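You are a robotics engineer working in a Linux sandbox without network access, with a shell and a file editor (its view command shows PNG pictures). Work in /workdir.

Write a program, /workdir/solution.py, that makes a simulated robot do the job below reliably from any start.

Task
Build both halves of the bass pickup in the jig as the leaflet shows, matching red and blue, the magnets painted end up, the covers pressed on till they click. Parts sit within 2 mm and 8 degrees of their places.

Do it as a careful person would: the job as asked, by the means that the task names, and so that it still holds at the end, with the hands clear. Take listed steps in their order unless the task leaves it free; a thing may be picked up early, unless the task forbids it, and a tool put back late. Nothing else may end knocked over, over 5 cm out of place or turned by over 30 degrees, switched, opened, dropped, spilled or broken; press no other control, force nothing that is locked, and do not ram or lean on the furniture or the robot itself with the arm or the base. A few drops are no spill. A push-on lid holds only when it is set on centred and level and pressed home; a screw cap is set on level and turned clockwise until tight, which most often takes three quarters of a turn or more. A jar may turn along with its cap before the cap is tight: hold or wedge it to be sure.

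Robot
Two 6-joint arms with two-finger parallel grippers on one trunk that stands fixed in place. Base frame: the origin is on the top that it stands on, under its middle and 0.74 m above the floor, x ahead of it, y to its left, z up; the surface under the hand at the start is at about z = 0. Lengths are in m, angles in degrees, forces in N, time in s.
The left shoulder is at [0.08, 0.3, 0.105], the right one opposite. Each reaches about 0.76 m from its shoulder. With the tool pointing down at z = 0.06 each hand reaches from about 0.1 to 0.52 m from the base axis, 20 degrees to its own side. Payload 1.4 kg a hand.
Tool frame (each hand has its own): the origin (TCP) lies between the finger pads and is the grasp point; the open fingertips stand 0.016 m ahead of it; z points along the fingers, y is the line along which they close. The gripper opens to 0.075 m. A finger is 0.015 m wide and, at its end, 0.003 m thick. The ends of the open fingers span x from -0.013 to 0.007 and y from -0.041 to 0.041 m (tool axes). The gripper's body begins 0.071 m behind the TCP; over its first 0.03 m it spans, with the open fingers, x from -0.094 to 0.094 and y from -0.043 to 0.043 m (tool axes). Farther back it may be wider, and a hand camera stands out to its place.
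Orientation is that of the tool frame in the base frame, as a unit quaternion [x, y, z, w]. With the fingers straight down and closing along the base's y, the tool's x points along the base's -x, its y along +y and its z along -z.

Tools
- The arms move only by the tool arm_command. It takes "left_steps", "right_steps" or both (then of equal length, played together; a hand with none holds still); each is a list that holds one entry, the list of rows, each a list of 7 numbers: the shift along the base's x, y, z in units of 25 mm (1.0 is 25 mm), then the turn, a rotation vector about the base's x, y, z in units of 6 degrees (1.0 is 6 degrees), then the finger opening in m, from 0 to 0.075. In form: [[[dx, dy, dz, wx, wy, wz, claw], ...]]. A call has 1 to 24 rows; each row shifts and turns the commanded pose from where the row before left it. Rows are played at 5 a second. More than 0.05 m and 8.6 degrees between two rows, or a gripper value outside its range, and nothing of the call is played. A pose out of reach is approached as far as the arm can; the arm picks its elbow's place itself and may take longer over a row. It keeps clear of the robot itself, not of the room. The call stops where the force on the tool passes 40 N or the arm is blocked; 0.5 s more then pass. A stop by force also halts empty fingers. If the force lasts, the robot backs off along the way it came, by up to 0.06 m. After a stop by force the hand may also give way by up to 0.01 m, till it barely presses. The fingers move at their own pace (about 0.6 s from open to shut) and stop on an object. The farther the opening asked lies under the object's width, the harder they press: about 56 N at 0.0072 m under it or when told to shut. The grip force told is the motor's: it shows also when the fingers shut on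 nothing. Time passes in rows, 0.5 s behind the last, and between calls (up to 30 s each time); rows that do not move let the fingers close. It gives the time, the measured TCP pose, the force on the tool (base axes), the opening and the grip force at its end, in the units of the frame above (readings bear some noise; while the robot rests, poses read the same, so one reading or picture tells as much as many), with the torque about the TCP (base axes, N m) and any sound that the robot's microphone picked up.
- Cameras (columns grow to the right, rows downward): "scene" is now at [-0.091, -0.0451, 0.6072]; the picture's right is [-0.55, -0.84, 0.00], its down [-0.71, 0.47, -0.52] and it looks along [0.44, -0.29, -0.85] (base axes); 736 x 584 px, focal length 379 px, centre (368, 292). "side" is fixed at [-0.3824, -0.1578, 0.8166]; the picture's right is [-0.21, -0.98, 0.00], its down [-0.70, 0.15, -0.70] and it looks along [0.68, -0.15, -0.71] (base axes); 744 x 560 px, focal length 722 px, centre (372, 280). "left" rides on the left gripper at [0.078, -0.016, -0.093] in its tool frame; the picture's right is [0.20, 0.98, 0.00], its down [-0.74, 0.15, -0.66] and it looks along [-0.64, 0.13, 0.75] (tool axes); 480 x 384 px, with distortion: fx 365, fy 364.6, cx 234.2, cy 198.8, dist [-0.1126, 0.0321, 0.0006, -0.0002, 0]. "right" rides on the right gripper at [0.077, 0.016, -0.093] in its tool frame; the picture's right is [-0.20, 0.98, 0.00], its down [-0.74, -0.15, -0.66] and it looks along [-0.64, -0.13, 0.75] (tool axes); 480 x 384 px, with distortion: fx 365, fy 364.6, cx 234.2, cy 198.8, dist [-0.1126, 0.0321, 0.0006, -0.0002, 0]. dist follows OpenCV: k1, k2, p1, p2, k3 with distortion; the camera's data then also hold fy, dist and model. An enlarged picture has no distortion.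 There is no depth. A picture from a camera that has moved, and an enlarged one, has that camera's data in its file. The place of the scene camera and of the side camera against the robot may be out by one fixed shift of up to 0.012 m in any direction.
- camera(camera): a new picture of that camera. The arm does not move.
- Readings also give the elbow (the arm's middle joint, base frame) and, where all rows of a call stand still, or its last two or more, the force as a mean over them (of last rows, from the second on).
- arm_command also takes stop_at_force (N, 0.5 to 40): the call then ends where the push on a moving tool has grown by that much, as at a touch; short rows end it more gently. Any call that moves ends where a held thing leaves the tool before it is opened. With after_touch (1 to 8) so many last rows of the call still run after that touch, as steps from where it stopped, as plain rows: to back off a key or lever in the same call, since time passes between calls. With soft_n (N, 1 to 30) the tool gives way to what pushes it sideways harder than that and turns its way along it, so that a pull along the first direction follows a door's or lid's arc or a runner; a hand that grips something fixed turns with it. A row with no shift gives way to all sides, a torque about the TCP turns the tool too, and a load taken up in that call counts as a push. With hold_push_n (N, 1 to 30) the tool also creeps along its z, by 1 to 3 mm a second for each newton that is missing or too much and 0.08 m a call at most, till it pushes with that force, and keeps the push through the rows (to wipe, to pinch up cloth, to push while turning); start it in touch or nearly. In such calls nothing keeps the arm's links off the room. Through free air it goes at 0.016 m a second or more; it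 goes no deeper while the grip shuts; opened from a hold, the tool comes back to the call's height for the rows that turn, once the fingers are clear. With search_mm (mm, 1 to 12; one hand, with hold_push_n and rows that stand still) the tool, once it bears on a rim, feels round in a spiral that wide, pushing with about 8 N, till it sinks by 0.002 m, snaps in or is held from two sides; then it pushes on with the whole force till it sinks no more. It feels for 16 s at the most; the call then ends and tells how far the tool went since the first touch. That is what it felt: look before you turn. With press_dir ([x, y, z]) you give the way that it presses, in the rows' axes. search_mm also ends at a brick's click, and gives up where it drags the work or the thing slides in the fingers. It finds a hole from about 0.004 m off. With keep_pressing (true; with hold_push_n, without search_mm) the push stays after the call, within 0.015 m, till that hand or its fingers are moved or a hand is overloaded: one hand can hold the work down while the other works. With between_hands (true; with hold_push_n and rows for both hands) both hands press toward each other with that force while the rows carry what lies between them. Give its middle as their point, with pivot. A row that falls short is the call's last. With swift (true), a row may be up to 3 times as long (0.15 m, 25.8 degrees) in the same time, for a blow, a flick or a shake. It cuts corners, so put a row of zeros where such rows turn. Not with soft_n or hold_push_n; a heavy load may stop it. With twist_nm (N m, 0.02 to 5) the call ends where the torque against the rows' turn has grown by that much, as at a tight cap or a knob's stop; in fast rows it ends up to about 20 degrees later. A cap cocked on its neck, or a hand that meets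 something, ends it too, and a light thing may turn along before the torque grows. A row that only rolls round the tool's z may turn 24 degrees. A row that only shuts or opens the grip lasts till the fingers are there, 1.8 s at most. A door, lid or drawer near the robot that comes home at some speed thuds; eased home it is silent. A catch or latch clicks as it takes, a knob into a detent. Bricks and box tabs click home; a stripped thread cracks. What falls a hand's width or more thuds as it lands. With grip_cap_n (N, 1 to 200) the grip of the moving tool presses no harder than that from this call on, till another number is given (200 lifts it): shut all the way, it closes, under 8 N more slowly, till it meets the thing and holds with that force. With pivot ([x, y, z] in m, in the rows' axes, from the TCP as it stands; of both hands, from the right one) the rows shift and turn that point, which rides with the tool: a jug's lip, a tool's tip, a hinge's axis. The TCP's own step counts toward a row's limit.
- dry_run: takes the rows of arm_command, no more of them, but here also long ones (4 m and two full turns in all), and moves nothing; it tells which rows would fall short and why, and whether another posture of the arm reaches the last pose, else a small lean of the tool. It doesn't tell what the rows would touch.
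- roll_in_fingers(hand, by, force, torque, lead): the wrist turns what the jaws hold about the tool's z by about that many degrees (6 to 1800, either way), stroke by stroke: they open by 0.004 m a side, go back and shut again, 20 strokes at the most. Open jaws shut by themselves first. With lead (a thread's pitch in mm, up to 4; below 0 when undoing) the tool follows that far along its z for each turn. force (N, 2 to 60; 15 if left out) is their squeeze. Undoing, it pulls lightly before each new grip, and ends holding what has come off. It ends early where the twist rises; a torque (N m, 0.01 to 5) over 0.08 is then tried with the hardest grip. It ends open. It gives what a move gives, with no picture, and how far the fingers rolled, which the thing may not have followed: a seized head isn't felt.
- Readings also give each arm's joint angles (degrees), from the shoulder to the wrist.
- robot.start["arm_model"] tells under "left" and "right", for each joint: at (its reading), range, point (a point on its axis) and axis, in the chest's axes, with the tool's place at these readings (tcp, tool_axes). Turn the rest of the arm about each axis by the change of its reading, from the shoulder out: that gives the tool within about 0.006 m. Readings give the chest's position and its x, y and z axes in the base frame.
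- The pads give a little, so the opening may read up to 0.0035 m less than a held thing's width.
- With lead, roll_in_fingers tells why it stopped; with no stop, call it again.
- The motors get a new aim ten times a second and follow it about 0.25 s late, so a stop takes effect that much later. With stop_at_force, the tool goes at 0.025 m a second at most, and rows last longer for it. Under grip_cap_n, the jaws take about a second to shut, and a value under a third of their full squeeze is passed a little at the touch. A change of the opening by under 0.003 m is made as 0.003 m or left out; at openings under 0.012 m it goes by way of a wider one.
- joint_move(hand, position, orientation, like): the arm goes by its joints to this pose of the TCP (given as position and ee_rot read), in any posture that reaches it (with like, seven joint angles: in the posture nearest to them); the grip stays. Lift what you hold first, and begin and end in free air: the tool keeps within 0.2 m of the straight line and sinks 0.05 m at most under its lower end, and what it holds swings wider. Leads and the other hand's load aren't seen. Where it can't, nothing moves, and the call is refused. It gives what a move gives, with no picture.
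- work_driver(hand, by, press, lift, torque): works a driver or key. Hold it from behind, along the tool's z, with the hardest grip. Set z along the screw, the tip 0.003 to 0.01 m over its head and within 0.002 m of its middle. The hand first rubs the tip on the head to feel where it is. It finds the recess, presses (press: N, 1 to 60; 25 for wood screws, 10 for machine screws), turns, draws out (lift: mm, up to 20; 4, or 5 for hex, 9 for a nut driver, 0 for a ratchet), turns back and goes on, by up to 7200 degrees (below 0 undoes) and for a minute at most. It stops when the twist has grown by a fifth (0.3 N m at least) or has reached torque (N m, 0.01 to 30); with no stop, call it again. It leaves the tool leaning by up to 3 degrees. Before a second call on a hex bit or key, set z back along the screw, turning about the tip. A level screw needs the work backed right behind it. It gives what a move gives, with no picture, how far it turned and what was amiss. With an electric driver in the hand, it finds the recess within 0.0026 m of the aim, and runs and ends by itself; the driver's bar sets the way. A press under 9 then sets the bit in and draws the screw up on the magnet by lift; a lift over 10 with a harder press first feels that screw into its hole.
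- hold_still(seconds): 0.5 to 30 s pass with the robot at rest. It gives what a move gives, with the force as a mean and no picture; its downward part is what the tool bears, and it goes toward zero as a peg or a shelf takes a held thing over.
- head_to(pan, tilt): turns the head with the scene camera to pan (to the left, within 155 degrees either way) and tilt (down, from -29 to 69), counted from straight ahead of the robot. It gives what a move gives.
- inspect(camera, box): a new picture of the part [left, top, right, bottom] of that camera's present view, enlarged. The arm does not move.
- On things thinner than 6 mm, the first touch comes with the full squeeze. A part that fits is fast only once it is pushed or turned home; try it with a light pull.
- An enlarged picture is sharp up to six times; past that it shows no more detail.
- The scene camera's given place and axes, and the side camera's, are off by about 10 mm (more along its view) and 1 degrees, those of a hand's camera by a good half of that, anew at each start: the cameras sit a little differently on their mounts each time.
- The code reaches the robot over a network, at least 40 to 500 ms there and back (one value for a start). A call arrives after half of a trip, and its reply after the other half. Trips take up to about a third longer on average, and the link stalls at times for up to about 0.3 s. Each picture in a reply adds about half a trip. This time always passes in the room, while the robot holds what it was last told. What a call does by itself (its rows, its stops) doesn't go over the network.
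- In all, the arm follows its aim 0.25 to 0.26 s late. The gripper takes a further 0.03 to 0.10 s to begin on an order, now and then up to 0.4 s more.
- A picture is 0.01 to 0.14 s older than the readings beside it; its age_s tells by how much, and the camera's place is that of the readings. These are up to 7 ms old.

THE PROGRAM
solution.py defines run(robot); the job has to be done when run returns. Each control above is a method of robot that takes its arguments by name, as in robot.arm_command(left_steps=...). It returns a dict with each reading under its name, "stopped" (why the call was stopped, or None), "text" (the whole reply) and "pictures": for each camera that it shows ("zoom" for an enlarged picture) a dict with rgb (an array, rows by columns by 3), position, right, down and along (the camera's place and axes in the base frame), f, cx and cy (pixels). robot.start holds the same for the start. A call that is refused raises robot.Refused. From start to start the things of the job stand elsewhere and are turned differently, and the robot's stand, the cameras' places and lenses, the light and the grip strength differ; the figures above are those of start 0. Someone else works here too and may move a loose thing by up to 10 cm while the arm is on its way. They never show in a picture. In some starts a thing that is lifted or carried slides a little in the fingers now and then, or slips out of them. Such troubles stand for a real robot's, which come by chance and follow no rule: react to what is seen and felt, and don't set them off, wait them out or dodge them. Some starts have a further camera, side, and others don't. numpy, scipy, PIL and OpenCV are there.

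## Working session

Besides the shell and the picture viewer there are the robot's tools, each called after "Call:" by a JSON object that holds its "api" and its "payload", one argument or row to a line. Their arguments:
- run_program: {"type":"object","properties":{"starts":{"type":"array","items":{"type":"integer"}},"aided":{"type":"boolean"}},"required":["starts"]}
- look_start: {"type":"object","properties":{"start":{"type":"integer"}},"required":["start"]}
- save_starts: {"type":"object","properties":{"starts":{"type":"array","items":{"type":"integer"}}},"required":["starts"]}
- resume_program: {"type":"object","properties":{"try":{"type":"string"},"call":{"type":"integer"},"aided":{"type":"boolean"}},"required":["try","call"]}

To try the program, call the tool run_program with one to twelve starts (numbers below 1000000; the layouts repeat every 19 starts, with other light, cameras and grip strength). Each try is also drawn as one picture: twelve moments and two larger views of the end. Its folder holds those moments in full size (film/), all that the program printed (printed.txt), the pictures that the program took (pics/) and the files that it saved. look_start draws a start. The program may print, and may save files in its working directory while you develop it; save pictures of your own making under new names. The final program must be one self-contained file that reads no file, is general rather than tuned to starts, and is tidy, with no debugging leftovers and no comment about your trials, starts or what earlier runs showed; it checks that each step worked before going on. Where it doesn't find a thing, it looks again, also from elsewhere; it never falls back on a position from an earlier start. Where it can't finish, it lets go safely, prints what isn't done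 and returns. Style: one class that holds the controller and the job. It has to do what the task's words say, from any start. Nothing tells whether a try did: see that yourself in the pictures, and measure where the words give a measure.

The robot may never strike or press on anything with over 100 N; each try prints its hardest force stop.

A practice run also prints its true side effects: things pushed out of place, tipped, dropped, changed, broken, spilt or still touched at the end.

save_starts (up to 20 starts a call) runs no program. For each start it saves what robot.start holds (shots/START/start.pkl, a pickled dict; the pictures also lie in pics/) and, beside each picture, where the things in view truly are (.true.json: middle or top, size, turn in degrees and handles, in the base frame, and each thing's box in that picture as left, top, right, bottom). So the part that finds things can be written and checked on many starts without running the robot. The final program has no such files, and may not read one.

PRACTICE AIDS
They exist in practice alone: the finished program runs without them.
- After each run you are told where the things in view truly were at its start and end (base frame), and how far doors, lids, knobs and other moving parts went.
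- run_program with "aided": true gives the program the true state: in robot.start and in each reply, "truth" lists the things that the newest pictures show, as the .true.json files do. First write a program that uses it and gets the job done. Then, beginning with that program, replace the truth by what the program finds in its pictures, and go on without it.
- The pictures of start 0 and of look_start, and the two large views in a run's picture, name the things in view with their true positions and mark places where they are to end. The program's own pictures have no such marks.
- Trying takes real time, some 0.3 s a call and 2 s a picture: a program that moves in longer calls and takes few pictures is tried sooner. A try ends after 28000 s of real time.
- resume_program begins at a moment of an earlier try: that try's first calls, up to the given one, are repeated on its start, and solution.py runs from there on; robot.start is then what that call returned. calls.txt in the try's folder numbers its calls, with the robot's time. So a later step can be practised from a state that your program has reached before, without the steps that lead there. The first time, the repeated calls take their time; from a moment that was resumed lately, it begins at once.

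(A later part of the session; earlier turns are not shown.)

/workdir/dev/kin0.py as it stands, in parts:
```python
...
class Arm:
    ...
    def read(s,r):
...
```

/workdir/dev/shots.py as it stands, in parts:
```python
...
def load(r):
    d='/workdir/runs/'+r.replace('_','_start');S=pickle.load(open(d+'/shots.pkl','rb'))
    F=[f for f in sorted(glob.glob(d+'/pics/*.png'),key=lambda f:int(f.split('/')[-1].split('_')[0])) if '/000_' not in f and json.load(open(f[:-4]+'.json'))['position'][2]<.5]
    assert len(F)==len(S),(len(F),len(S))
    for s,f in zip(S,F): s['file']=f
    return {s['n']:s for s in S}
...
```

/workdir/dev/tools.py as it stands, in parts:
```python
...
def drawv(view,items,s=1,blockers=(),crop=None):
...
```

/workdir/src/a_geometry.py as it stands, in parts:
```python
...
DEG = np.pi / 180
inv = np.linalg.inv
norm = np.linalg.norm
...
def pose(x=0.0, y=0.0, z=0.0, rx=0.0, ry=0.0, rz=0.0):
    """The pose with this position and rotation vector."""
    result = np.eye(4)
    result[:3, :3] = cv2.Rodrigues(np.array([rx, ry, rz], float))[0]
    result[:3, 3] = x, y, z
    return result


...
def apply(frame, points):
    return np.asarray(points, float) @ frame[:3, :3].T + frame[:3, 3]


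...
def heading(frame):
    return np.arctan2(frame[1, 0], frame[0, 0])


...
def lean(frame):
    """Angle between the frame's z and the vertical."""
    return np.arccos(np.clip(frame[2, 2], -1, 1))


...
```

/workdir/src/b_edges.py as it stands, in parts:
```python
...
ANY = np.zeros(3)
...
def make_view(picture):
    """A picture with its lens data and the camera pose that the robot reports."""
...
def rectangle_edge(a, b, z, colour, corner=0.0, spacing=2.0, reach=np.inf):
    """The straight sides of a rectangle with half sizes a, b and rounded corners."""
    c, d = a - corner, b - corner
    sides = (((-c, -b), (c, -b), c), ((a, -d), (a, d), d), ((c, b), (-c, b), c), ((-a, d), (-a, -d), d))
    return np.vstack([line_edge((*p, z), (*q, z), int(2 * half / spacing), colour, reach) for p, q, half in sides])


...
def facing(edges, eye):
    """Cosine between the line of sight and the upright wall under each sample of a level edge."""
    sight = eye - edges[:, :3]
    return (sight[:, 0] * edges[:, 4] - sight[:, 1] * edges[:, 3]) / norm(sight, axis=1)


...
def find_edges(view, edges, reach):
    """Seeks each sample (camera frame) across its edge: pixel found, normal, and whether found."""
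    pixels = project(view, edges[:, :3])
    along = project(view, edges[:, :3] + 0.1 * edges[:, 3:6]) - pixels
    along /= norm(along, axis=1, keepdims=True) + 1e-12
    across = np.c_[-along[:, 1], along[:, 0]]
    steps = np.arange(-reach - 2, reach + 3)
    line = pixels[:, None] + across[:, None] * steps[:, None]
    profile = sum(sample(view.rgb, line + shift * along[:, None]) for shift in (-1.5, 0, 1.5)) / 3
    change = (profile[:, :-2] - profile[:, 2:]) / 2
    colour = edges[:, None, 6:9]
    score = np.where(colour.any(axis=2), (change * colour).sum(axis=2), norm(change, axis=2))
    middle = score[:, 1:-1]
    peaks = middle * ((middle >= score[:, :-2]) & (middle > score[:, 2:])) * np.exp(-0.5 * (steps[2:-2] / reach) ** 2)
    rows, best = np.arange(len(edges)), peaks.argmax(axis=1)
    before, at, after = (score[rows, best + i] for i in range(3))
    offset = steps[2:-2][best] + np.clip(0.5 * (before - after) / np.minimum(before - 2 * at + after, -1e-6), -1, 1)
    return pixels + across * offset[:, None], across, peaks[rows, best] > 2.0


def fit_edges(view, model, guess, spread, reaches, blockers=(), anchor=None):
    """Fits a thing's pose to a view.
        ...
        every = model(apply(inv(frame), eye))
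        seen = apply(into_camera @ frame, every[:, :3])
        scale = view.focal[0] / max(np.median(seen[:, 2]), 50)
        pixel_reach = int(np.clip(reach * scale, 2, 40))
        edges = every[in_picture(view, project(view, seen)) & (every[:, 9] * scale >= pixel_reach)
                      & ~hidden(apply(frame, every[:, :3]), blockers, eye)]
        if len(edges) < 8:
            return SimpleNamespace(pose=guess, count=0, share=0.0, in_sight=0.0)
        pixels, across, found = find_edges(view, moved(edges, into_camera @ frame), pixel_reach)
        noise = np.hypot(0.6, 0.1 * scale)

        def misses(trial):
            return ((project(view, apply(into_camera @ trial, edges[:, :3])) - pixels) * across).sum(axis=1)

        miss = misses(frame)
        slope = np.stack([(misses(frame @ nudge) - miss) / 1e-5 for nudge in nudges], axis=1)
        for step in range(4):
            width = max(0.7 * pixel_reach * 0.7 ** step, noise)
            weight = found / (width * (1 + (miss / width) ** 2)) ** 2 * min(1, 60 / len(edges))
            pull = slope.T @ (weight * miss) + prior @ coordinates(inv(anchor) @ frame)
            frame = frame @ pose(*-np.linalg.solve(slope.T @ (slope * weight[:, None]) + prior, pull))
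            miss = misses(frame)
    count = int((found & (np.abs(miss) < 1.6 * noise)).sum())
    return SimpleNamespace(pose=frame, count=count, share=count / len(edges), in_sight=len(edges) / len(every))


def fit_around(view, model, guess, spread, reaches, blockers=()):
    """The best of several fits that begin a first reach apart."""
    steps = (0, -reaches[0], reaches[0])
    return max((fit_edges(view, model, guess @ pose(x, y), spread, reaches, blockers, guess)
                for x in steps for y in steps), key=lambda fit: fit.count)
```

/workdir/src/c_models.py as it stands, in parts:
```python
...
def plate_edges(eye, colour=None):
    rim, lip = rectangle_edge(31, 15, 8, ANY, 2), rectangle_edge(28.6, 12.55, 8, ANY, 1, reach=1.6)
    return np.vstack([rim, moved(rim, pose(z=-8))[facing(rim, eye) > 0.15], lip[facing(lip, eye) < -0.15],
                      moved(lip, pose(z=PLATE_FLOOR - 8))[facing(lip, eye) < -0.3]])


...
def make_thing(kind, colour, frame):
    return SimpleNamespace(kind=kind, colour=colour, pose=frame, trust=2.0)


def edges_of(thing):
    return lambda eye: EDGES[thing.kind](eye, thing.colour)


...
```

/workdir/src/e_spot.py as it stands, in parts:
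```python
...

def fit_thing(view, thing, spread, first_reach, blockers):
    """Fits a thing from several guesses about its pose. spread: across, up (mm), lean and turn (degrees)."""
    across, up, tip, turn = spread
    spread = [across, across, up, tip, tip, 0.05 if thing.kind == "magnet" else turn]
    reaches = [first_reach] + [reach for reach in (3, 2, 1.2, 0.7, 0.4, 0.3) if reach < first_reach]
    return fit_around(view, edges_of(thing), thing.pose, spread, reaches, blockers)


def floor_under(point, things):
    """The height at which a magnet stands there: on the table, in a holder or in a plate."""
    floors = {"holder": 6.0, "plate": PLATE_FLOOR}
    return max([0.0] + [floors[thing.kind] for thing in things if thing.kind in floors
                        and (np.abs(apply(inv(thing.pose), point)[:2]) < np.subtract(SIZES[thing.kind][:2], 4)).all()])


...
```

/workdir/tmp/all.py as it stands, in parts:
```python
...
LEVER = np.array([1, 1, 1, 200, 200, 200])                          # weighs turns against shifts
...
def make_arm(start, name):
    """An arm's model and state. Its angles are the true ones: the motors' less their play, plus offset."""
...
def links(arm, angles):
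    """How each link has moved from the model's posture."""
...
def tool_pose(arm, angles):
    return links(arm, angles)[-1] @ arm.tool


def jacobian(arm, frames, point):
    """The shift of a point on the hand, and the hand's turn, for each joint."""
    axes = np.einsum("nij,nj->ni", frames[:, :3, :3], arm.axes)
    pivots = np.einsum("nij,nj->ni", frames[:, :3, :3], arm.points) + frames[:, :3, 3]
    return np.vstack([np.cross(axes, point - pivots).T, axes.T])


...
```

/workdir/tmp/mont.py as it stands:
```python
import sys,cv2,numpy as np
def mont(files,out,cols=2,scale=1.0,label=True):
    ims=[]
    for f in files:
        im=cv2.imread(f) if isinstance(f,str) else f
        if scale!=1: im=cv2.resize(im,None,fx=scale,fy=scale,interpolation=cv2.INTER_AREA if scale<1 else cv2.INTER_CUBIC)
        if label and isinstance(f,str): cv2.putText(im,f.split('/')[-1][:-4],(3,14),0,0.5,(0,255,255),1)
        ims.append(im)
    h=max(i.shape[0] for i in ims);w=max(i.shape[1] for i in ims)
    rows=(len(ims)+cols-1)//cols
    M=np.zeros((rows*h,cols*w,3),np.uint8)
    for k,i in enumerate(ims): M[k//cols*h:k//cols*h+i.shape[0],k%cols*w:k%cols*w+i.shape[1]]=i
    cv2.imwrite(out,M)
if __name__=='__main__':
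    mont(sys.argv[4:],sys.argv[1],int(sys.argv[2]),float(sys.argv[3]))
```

View /workdir/tmp/a.png

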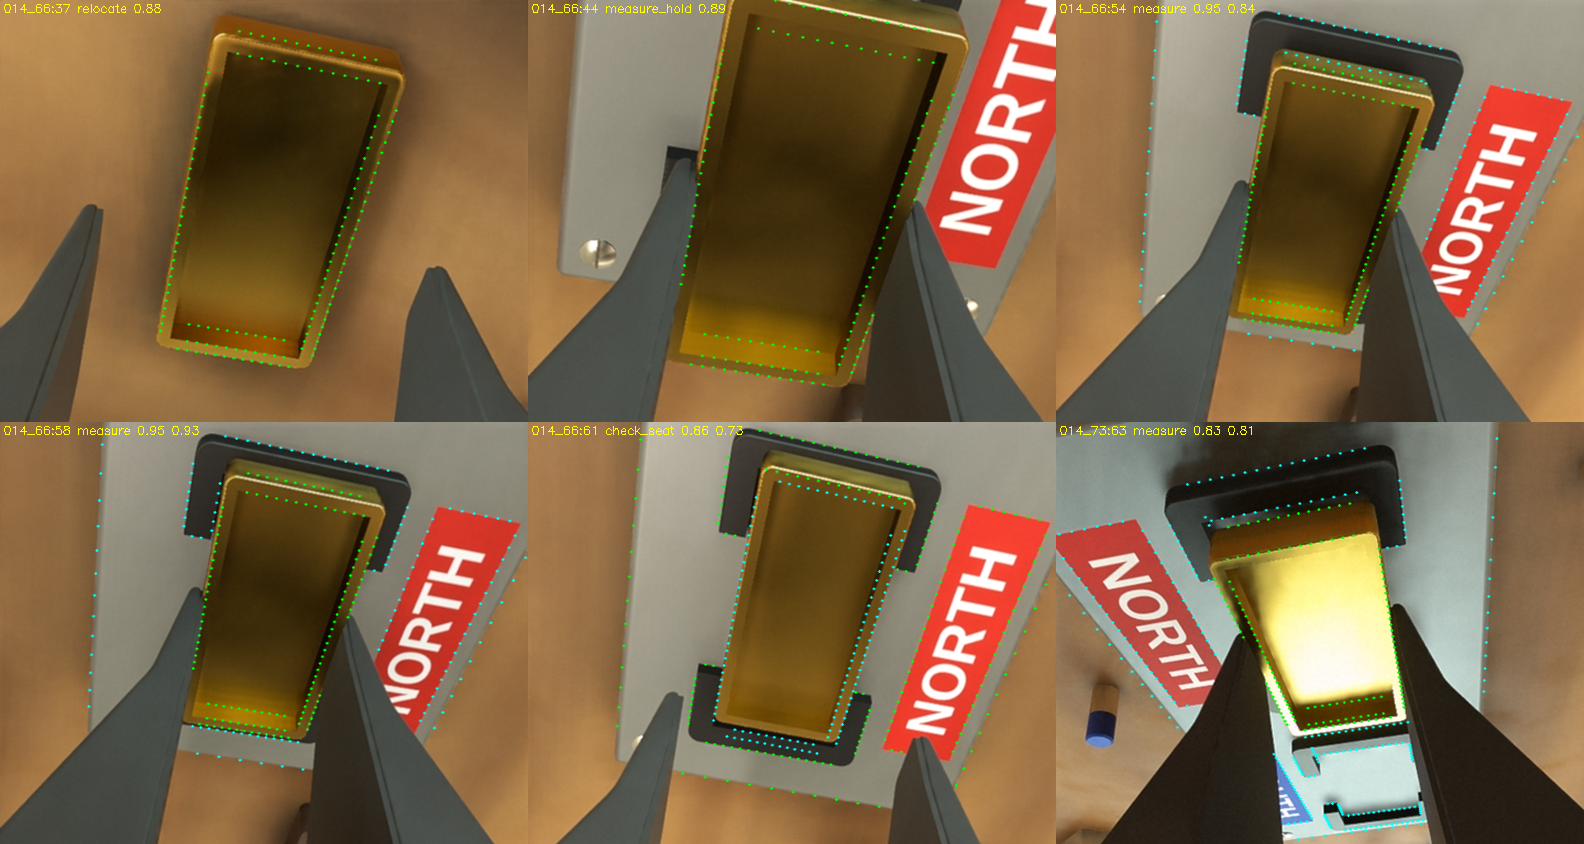

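```bash
cd /workdir && python3 - <<'E'
s=open('src/b_edges.py').read()
s=s.replace('''pixel found, normal, and whether found."""''','''pixel found, normal, and the contrast there."""''')
s=s.replace("across, peaks[rows, best] > 2.0","across, peaks[rows, best]")
s=s.replace("pixels, across, found = find_edges","pixels, across, contrast = find_edges")
s=s.replace("        noise = np.hypot(0.6, 0.1 * scale)\n","        found, noise = contrast > 1.2, np.hypot(0.6, 0.1 * scale)\n")
s=s.replace("weight = found / (width","weight = found * np.tanh(contrast / 3) / (width")
s=s.replace("count = int((found & (np.abs(miss) < 1.6 * noise)).sum())","count = np.tanh(contrast / 3)[found & (np.abs(miss) < 1.6 * noise)].sum()")
open('src/b_edges.py','w').write(s)
s=open('src/c_models.py').read()
s=s.replace("rectangle_edge(28.6, 12.55, 8, ANY, 1, reach=1.6)","rectangle_edge(28.6, 12.55, 8, ANY, 1, reach=1.3)").replace("lip[facing(lip, eye) < -0.15],","lip,")
open('src/c_models.py','w').write(s)
s=open('src/e_spot.py').read()
old=s[s.index("def fit_thing"):s.index("def floor_under")]
new='''def fit_thing(view, thing, spread, doubt, blockers):
    """Fits a thing that lies within the doubt of its pose. spread: across, up (mm), lean and turn (degrees).

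    Rims have parallel edges that a fit can mix up, so it is begun anew beside, before and behind its result.
    """
    across, up, tip, turn = spread
    spread, model = [across, across, up, tip, tip, 0.05 if thing.kind == "magnet" else turn], edges_of(thing)
    reaches = [doubt] + [reach for reach in (3, 2, 1.2, 0.7, 0.4, 0.3) if reach < doubt]
    best = fit_around(view, model, thing.pose, spread, reaches, blockers)
    sight = best.pose[:3, 3] - view.pose[:3, 3]
    shifts = [(0, 0), (-1.5, 0), (1.5, 0), (-3, 0), (3, 0), (0, -1.8), (0, 1.8)]
    for _ in range(2 if best.share > 0.3 else 0):
        guesses = [pose(*sight * scale) @ best.pose @ pose(*shift) for shift in shifts for scale in (0, -0.025, 0.025)]
        rival = max((fit_edges(view, model, guess, spread, (1.0, 0.6, 0.3), blockers, thing.pose) for guess in guesses),
                    key=lambda fit: fit.count)
        if rival.count < 1.02 * best.count:
            break
        best = rival
    return best


'''
open('src/e_spot.py','w').write(s.replace(old,new))
E
cat > tmp/t.py <<'E'
exec(open('/workdir/dev/tools.py').read());from shots import load,pic;import time
ims=[]
for r in ('014_66','014_73'):
    S=load(r)
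    for n,s in S.items():
        if not s['fits'] or not(s['tag'].endswith(('measure','relocate'))) or (r=='014_66' and n>62): continue
        v=make_view(pic(s));v.pose=s['cam'];th=make_thing('plate',None,s['fits'][0]['guess']);t0=time.time()
        f=fit_thing(v,th,(3,3,2,2),3,s['fingers']);t=min((t for t in s['truth'] if 'plate' in t['name']),key=lambda t:norm(np.array(t['centre'])*1000-f.pose[:3,3]))
        J=s['fits'][1]['pose'] if len(s['fits'])>1 else np.eye(4);P=inv(J)@f.pose
        print(n,'%.2f'%f.share,'z %.1f true %.0f lean %.1f true %d'%(P[2,3],t['centre'][2]*1000-4,lean(P)/DEG,t['tilt']),P[:2,3],'H',(inv(s['tool'])@f.pose)[:3,3],'J',J[:3,3],'%.1f %.1f'%(lean(J)/DEG,heading(J)/DEG),'%.1fs'%(time.time()-t0))
        if (r,n) in(('014_66',37),('014_66',54),('014_73',63),('014_73',110)): ims.append(drawv(v,[(inv(v.pose)@f.pose,plate_edges)],1.5,crop=(380,540)))
mont(ims,'tmp/a.png',4)
E
rm -f tmp/a.png; python3 tmp/t.py
```

```text
34 0.91 z 0.2 true 0 lean 0.7 true 0 [346.1  100.61] H [-1.56 -0.54 70.15] J [0. 0. 0.] 0.0 0.0 0.3s
37 0.81 z 0.1 true 0 lean 0.8 true 0 [345.8  100.93] H [ 1.63  0.71 34.3 ] J [0. 0. 0.] 0.0 0.0 0.3s
43 0.49 z 5.7 true 52 lean 1.3 true 0 [331.5  224.37] H [45.84  2.53 61.9 ] J [0. 0. 0.] 0.0 0.0 0.2s
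46 0.90 z 24.8 true 26 lean 2.7 true 3 [-43.59   6.7 ] H [ 3.98  0.04 17.1 ] J [323.78 223.85  -0.12] 0.6 -135.4 0.3s
48 0.89 z 26.6 true 28 lean 3.0 true 3 [-45.02   5.95] H [ 3.97  0.05 17.16] J [324.36 224.04  -0.12] 0.6 -135.3 0.3s
50 0.88 z 26.1 true 27 lean 1.8 true 2 [-45.2    6.86] H [ 4.04  0.04 17.11] J [323.94 223.73  -0.4 ] 0.5 -135.3 0.2s
52 0.88 z 26.1 true 27 lean 1.8 true 2 [-45.37   6.93] H [ 3.98  0.06 17.18] J [323.7  223.69  -0.22] 0.4 -135.3 0.2s
54 0.90 z 26.2 true 27 lean 1.8 true 2 [-45.53   7.01] H [ 3.97  0.04 17.16] J [323.73 223.63  -0.17] 0.4 -135.3 0.3s
56 0.90 z 21.3 true 22 lean 0.9 true 0 [-44.55   6.06] H [ 4.12  0.   16.91] J [323.71 223.9   -0.49] 0.4 -135.3 0.3s
58 0.89 z 21.6 true 23 lean 1.3 true 1 [-44.56   6.13] H [ 4.12 -0.02 16.91] J [323.06 223.9   -0.06] 0.4 -135.3 0.2s
30 0.85 z 2.8 true 0 lean 2.4 true 0 [326.19 143.79] H [17.36  0.87 70.75] J [0. 0. 0.] 0.0 0.0 0.3s
35 0.86 z 3.0 true 0 lean 0.9 true 0 [324.72 142.6 ] H [ 3.74  1.32 33.25] J [0. 0. 0.] 0.0 0.0 0.3s
44 0.24 z -0.5 true 56 lean 1.2 true 2 [ 362.07 -167.41] H [-24.84 -11.88  87.97] J [0. 0. 0.] 0.0 0.0 0.1s
47 0.87 z 23.8 true 25 lean 1.2 true 1 [-47.44   5.41] H [ 0.67 -0.03 21.87] J [ 365.96 -164.81    0.21] 0.4 -44.3 0.2s
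49 0.89 z 27.9 true 29 lean 2.0 true 1 [-47.98   6.72] H [ 0.73 -0.02 21.82] J [ 366.01 -164.86   -0.1 ] 0.4 -44.3 0.2s
51 0.89 z 24.0 true 25 lean 1.4 true 1 [-48.57   6.33] H [ 0.76  0.01 21.73] J [ 365.6  -164.7     0.21] 0.4 -44.3 0.2s
53 0.89 z 24.3 true 25 lean 1.9 true 2 [-46.77   6.15] H [ 0.71 -0.01 21.78] J [ 365.77 -164.35    0.22] 0.4 -44.2 0.2s
55 0.91 z 24.2 true 25 lean 1.5 true 1 [-48.45   6.98] H [ 0.83  0.03 21.64] J [ 365.99 -164.79    0.27] 0.3 -44.3 0.2s
57 0.88 z 24.2 true 25 lean 1.5 true 1 [-48.34   7.04] H [ 0.79  0.01 21.71] J [ 365.84 -164.04    0.15] 0.4 -44.2 0.2s
59 0.89 z 24.2 true 25 lean 1.5 true 1 [-48.24   7.09] H [ 0.74 -0.   21.76] J [ 365.96 -164.31    0.09] 0.4 -44.3 0.2s
61 0.86 z 24.3 true 25 lean 1.8 true 1 [-47.21   7.02] H [ 0.72 -0.01 21.78] J [ 365.98 -164.31    0.1 ] 0.4 -44.3 0.2s
63 0.83 z 24.3 true 25 lean 1.7 true 1 [-47.57   7.14] H [ 0.76  0.02 21.72] J [ 365.53 -164.58    0.39] 0.3 -44.2 0.2s
65 0.88 z 24.2 true 25 lean 1.7 true 1 [-47.46   7.1 ] H [ 0.66 -0.04 21.88] J [ 366.19 -164.39    0.4 ] 0.4 -44.2 0.2s
67 0.83 z 24.3 true 25 lean 1.7 true 1 [-47.57   6.89] H [ 0.74  0.01 21.72] J [ 366.16 -164.19    0.44] 0.5 -44.2 0.2s
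69 0.90 z 20.9 true 22 lean 1.6 true 1 [-47.02   5.93] H [ 0.49 -0.08 22.07] J [ 366.11 -164.8     0.18] 0.3 -44.3 0.2s
71 0.83 z 17.0 true 18 lean 0.6 true 1 [-47.3    5.65] H [ 0.77 -0.01 21.71] J [ 365.59 -164.77    0.08] 0.4 -44.3 0.2s
77 0.86 z -2.5 true 0 lean 0.4 true 0 [ 751.86 -309.57] H [55.34 -9.02 78.27] J [0. 0. 0.] 0.0 0.0 0.1s
106 0.72 z -1.8 true 0 lean 2.7 true 0 [ 751.47 -309.32] H [35.01 -3.34 76.22] J [0. 0. 0.] 0.0 0.0 0.2s
110 0.82 z 2.5 true 0 lean 0.8 true 0 [ 749.63 -308.94] H [ 6.41 -1.8  46.53] J [0. 0. 0.] 0.0 0.0 0.2s
```

View /workdir/tmp/a.png

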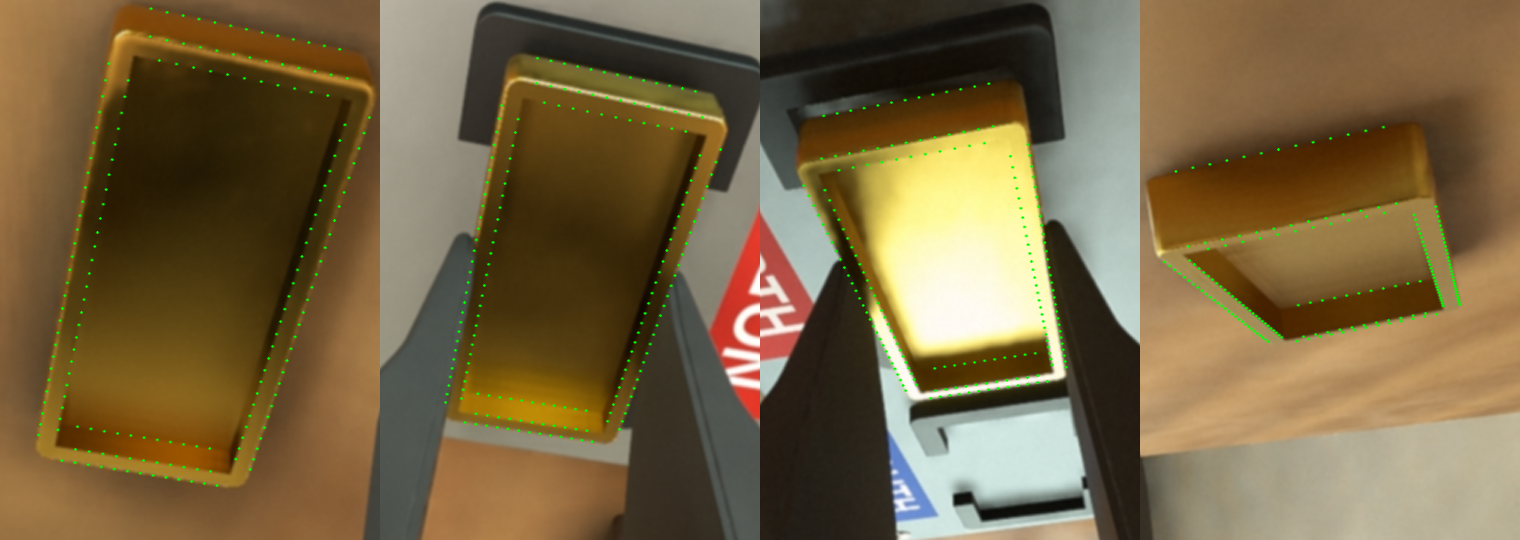

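```bash
cd /workdir && sed -i 's/rim, lip = rectangle_edge(31, 15, 8, ANY, 2)/rim, lip = rectangle_edge(30.8, 14.85, 7.9, ANY, 2)/; s/moved(rim, pose(z=-8))/moved(rim, pose(z=-7.8))/' src/c_models.py && python3 tmp/t.py | awk '$6>15 && $2>.7{s+=$4-$6;q+=$2;n++}END{print s/n,q/n}'
cat > tmp/t3.py <<'E'
exec(open('/workdir/dev/tools.py').read())
st=pickle.load(open('shots/15/start.pkl','rb'));arm=make_arm(st,'left')
for q in ([0,-45,75,80,90,0],[0,-40,75,75,90,0],[0,-38,80,70,90,0],[0,-45,90,70,90,0]):
    q=np.radians(q);fr=links(arm,q);print(q/DEG,apply(fr[3],arm.points[3])-[60,300,0],apply(fr[4],arm.points[4])-[60,300,0],tool_pose(arm,q)[:3,3]-[60,300,0],np.linalg.svd(jacobian(arm,fr,tool_pose(arm,q)[:3,3])*LEVER[:,None])[1][-1])
E
python3 tmp/t3.py
```

```text
-0.655 0.857
[  0. -45.  75.  80.  90.   0.] [-96.15  -0.06 533.85] [-13.16  -0.03 545.66] [114.59  -0.04 410.27] 14.659241968082103
[  0. -40.  75.  75.  90.   0.] [-58.34  -0.06 542.34] [ 24.66  -0.03 554.16] [152.41  -0.03 418.76] 5.914964991684011
[  0. -38.  80.  70.  90.   0.] [-23.2   -0.06 535.25] [ 60.16  -0.03 544.16] [183.11  -0.03 404.39] 23.170676951180717
[  0. -45.  90.  70.  90.   0.] [-35.87  -0.06 507.34] [ 47.84  -0.03 511.87] [163.31  -0.03 365.86] 16.18762472726164
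```

```bash
cd /workdir && ls && ls src dev runs && wc -l src/* dev/*.py && cat src/a_geometry.py src/b_edges.py
```

```text
dev
exp
pics
runs
shots
solution.py
src
start0
tmp
dev:
hooks.py
kin0.py
mk.sh
replay.py
shots.py
test_plan.py
test_spot.py
tools.py
view.py
vis0.py

runs:
002_start15
003_start15
004_start0
004_start1
004_start15
004_start4
005_start15
006_start0
006_start15
007_start34
007_start53
008_start15
009_start15
010_start15
011_start15
012_start20
012_start23
012_start28
012_start32
012_start34
012_start35
013_start38
013_start39
013_start40
013_start42
013_start46
013_start47
013_start50
013_start51
013_start53
013_start54
014_start66
014_start72
014_start73

src:
a_geometry.py
b_edges.py
c_models.py
d_arm.py
e_spot.py
f_grasp.py
m_motion.py
n_look.py
o_plan.py
p_job.py
   89 src/a_geometry.py
  160 src/b_edges.py
  144 src/c_models.py
  154 src/d_arm.py
  139 src/e_spot.py
   41 src/f_grasp.py
  133 src/m_motion.py
  178 src/n_look.py
  133 src/o_plan.py
  189 src/p_job.py
   83 dev/hooks.py
   67 dev/kin0.py
   32 dev/replay.py
    9 dev/shots.py
   31 dev/test_plan.py
   17 dev/test_spot.py
   51 dev/tools.py
   15 dev/view.py
   97 dev/vis0.py
 1762 total
"""Builds both halves of the split bass pickup in its jig.

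Lengths are in millimetres and angles in radians, except at the calls to the robot.
Poses are 4x4 matrices. A part's frame lies in the middle of its underside, x along its length.
"""
import heapq
from itertools import islice
from types import SimpleNamespace

import cv2
import numpy as np
from scipy.optimize import least_squares
from scipy.spatial import ConvexHull
from scipy.spatial.transform import Rotation

DEG = np.pi / 180
inv = np.linalg.inv
norm = np.linalg.norm


# ---------------------------------------------------------------- geometry

def pose(x=0.0, y=0.0, z=0.0, rx=0.0, ry=0.0, rz=0.0):
    """The pose with this position and rotation vector."""
    result = np.eye(4)
    result[:3, :3] = cv2.Rodrigues(np.array([rx, ry, rz], float))[0]
    result[:3, 3] = x, y, z
    return result


def coordinates(frame):
    """Position and rotation vector of a pose."""
    r = frame[:3, :3]
    skew = np.array([r[2, 1] - r[1, 2], r[0, 2] - r[2, 0], r[1, 0] - r[0, 1]]) / 2
    sine, cosine = norm(skew), (np.trace(r) - 1) / 2
    if cosine < -0.9:
        return np.r_[frame[:3, 3], Rotation.from_matrix(r).as_rotvec()]
    return np.r_[frame[:3, 3], skew * np.arctan2(sine, cosine) / max(sine, 1e-15)]


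def apply(frame, points):
    return np.asarray(points, float) @ frame[:3, :3].T + frame[:3, 3]


def raised(frame, height):
    return pose(z=height) @ frame


def heading(frame):
    return np.arctan2(frame[1, 0], frame[0, 0])


def levelled(frame, height=None):
    return pose(*frame[:2, 3], frame[2, 3] if height is None else height, rz=heading(frame))


def lean(frame):
    """Angle between the frame's z and the vertical."""
    return np.arccos(np.clip(frame[2, 2], -1, 1))


def wrap(angle, period=2 * np.pi):
    return (angle + period / 2) % period - period / 2


def box(half_x, half_y, low, high):
    return np.array([(x, y, z) for x in (-half_x, half_x) for y in (-half_y, half_y) for z in (low, high)], float)


def planes(corners):
    """The bounding planes (outward normal, offset) of a convex body."""
    return np.unique(ConvexHull(corners).equations.round(6), axis=0)


def outside(body, points):
    """How far at least each point lies outside a convex body given by its planes."""
    return (points @ body[:, :-1].T + body[:, -1]).max(axis=-1)


def hidden(points, bodies, eye=np.zeros(3), margin=0.5):
    """Which points lie, for the eye, in or behind one of the convex bodies."""
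    result = np.zeros(len(points), bool)
    for body in bodies:
        slope = (points - eye) @ body[:, :3].T
        crossing = (margin - body[:, 3] - body[:, :3] @ eye) / np.where(slope == 0, 1e-9, slope)
        enter = np.where(slope < 0, crossing, 0).max(axis=1)
        leave = np.where(slope >= 0, crossing, 1).min(axis=1)
        result |= enter < np.minimum(leave, 1)
    return result


# ---------------------------------------------------------------- fitting edge models to pictures
# An edge model has a row for each sample: point, tangent (the inside lies to its left as the
# camera sees it), the colour direction in which the inside differs (zeros for any) and the
# farthest that it may be sought without being mistaken for a neighbouring edge.

ANY = np.zeros(3)
DARK = np.array([-0.58, -0.58, -0.58])
REDDER = np.array([0.75, -0.6, -0.15])
BLUER = np.array([-0.65, -0.1, 0.75])


def make_view(picture):
    """A picture with its lens data and the camera pose that the robot reports."""
    axes = np.array([picture["right"], picture["down"], picture["along"]]).T
    rgb = np.asarray(picture["rgb"], np.float32)
    return SimpleNamespace(
        rgb=cv2.GaussianBlur(rgb, (0, 0), 0.8),
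        size=np.array(rgb.shape[1::-1]),
        focal=np.array([picture["f"], picture.get("fy", picture["f"])]),
        centre=np.array([picture["cx"], picture["cy"]]) - 0.5,
        dist=np.array(picture.get("dist", np.zeros(5)), float),
        pose=pose(*np.array(picture["position"]) * 1000, *Rotation.from_matrix(axes).as_rotvec()))


def project(view, points):
    """Pixels of points in the camera frame."""
    depth = np.maximum(points[..., 2], 1.0)
    x, y = np.clip(points[..., 0] / depth, -9, 9), np.clip(points[..., 1] / depth, -9, 9)
    if view.dist.any():
        k1, k2, p1, p2, k3 = view.dist
        r = np.minimum(x * x + y * y, 2.0)
        gain = 1 + r * (k1 + r * (k2 + r * k3))
        x, y = x * gain + 2 * p1 * x * y + p2 * (r + 2 * x * x), y * gain + 2 * p2 * x * y + p1 * (r + 2 * y * y)
    return np.stack([x, y], axis=-1) * view.focal + view.centre


def rays(view, pixels):
    """Directions (camera frame, depth 1) of pixels."""
    flat = (np.reshape(pixels, (-1, 1, 2)) - view.centre) / view.focal
    flat = cv2.undistortPoints(flat, np.eye(3), view.dist)[:, 0]
    return np.c_[flat, np.ones(len(flat))]


def on_plane(view, pixels, height):
    """Where the pixels' rays meet the level plane at that height."""
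    along = rays(view, pixels) @ view.pose[:3, :3].T
    return view.pose[:3, 3] + along * (height - view.pose[2, 3]) / np.minimum(along[:, 2:], -1e-3)


def in_picture(view, pixels, border=4):
    return ((pixels > border) & (pixels < view.size - 1 - border)).all(axis=-1)


def sample(image, pixels):
    pixels = np.asarray(pixels, np.float32)
    return cv2.remap(image, pixels[..., 0], pixels[..., 1], cv2.INTER_LINEAR, borderMode=cv2.BORDER_REPLICATE)


def line_edge(start, end, count, colour=ANY, reach=np.inf):
    start, end = np.array(start, float), np.array(end, float)
    points = np.linspace(start, end, count + 2)[1:-1]
    return np.c_[points, np.tile(np.r_[(end - start) / norm(end - start), colour, reach], (count, 1))]


def circle_edge(x, radius, z, colour, count=24, reach=np.inf):
    angle = (np.arange(count) + 0.5) * 2 * np.pi / count
    c, s = np.cos(angle), np.sin(angle)
    return np.c_[x + radius * c, radius * s, np.full(count, z), -s, c, np.tile([0, *colour, reach], (count, 1))]


def rectangle_edge(a, b, z, colour, corner=0.0, spacing=2.0, reach=np.inf):
    """The straight sides of a rectangle with half sizes a, b and rounded corners."""
    c, d = a - corner, b - corner
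    sides = (((-c, -b), (c, -b), c), ((a, -d), (a, d), d), ((c, b), (-c, b), c), ((-a, d), (-a, -d), d))
    return np.vstack([line_edge((*p, z), (*q, z), int(2 * half / spacing), colour, reach) for p, q, half in sides])


def moved(edges, frame):
    return np.c_[apply(frame, edges[:, :3]), edges[:, 3:6] @ frame[:3, :3].T, edges[:, 6:]]


def facing(edges, eye):
    """Cosine between the line of sight and the upright wall under each sample of a level edge."""
    sight = eye - edges[:, :3]
    return (sight[:, 0] * edges[:, 4] - sight[:, 1] * edges[:, 3]) / norm(sight, axis=1)


def silhouette(top_edges, foot, eye):
    """The outline of an upright prism: its foot where the wall faces the eye, else its top."""
    result = top_edges.copy()
    result[facing(top_edges, eye) > 0, 2] = foot
    return result


def find_edges(view, edges, reach):
    """Seeks each sample (camera frame) across its edge: pixel found, normal, and the contrast there."""
    pixels = project(view, edges[:, :3])
    along = project(view, edges[:, :3] + 0.1 * edges[:, 3:6]) - pixels
    along /= norm(along, axis=1, keepdims=True) + 1e-12
    across = np.c_[-along[:, 1], along[:, 0]]
    steps = np.arange(-reach - 2, reach + 3)
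    line = pixels[:, None] + across[:, None] * steps[:, None]
    profile = sum(sample(view.rgb, line + shift * along[:, None]) for shift in (-1.5, 0, 1.5)) / 3
    change = (profile[:, :-2] - profile[:, 2:]) / 2
    colour = edges[:, None, 6:9]
    score = np.where(colour.any(axis=2), (change * colour).sum(axis=2), norm(change, axis=2))
    middle = score[:, 1:-1]
    peaks = middle * ((middle >= score[:, :-2]) & (middle > score[:, 2:])) * np.exp(-0.5 * (steps[2:-2] / reach) ** 2)
    rows, best = np.arange(len(edges)), peaks.argmax(axis=1)
    before, at, after = (score[rows, best + i] for i in range(3))
    offset = steps[2:-2][best] + np.clip(0.5 * (before - after) / np.minimum(before - 2 * at + after, -1e-6), -1, 1)
    return pixels + across * offset[:, None], across, peaks[rows, best]


def fit_edges(view, model, guess, spread, reaches, blockers=(), anchor=None):
    """Fits a thing's pose to a view.

    model(eye) gives the edges, spread how far each of the thing's six coordinates (mm, degrees)
    may lie from the anchor (the guess, unless given), reaches the search distance of each round,
    blockers the bodies that hide edges. The result has the pose, the count of matched samples,
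    their share of those in sight, and the share of all that are in sight.
    """
    frame, anchor = guess, guess if anchor is None else anchor
    prior = np.diag((np.array(spread) * np.repeat([1, DEG], 3)) ** -2.0)
    into_camera, eye = inv(view.pose), view.pose[:3, 3]
    nudges = [pose(*(1e-5 * axis)) for axis in np.eye(6)]
    for reach in reaches:
        every = model(apply(inv(frame), eye))
        seen = apply(into_camera @ frame, every[:, :3])
        scale = view.focal[0] / max(np.median(seen[:, 2]), 50)
        pixel_reach = int(np.clip(reach * scale, 2, 40))
        edges = every[in_picture(view, project(view, seen)) & (every[:, 9] * scale >= pixel_reach)
                      & ~hidden(apply(frame, every[:, :3]), blockers, eye)]
        if len(edges) < 8:
            return SimpleNamespace(pose=guess, count=0, share=0.0, in_sight=0.0)
        pixels, across, contrast = find_edges(view, moved(edges, into_camera @ frame), pixel_reach)
        found, noise = contrast > 1.2, np.hypot(0.6, 0.1 * scale)

        def misses(trial):
            return ((project(view, apply(into_camera @ trial, edges[:, :3])) - pixels) * across).sum(axis=1)

        miss = misses(frame)
        slope = np.stack([(misses(frame @ nudge) - miss) / 1e-5 for nudge in nudges], axis=1)
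        for step in range(4):
            width = max(0.7 * pixel_reach * 0.7 ** step, noise)
            weight = found * np.tanh(contrast / 3) / (width * (1 + (miss / width) ** 2)) ** 2 * min(1, 60 / len(edges))
            pull = slope.T @ (weight * miss) + prior @ coordinates(inv(anchor) @ frame)
            frame = frame @ pose(*-np.linalg.solve(slope.T @ (slope * weight[:, None]) + prior, pull))
            miss = misses(frame)
    count = np.tanh(contrast / 3)[found & (np.abs(miss) < 1.6 * noise)].sum()
    return SimpleNamespace(pose=frame, count=count, share=count / len(edges), in_sight=len(edges) / len(every))


def fit_around(view, model, guess, spread, reaches, blockers=()):
    """The best of several fits that begin a first reach apart."""
    steps = (0, -reaches[0], reaches[0])
    return max((fit_edges(view, model, guess @ pose(x, y), spread, reaches, blockers, guess)
                for x in steps for y in steps), key=lambda fit: fit.count)
```

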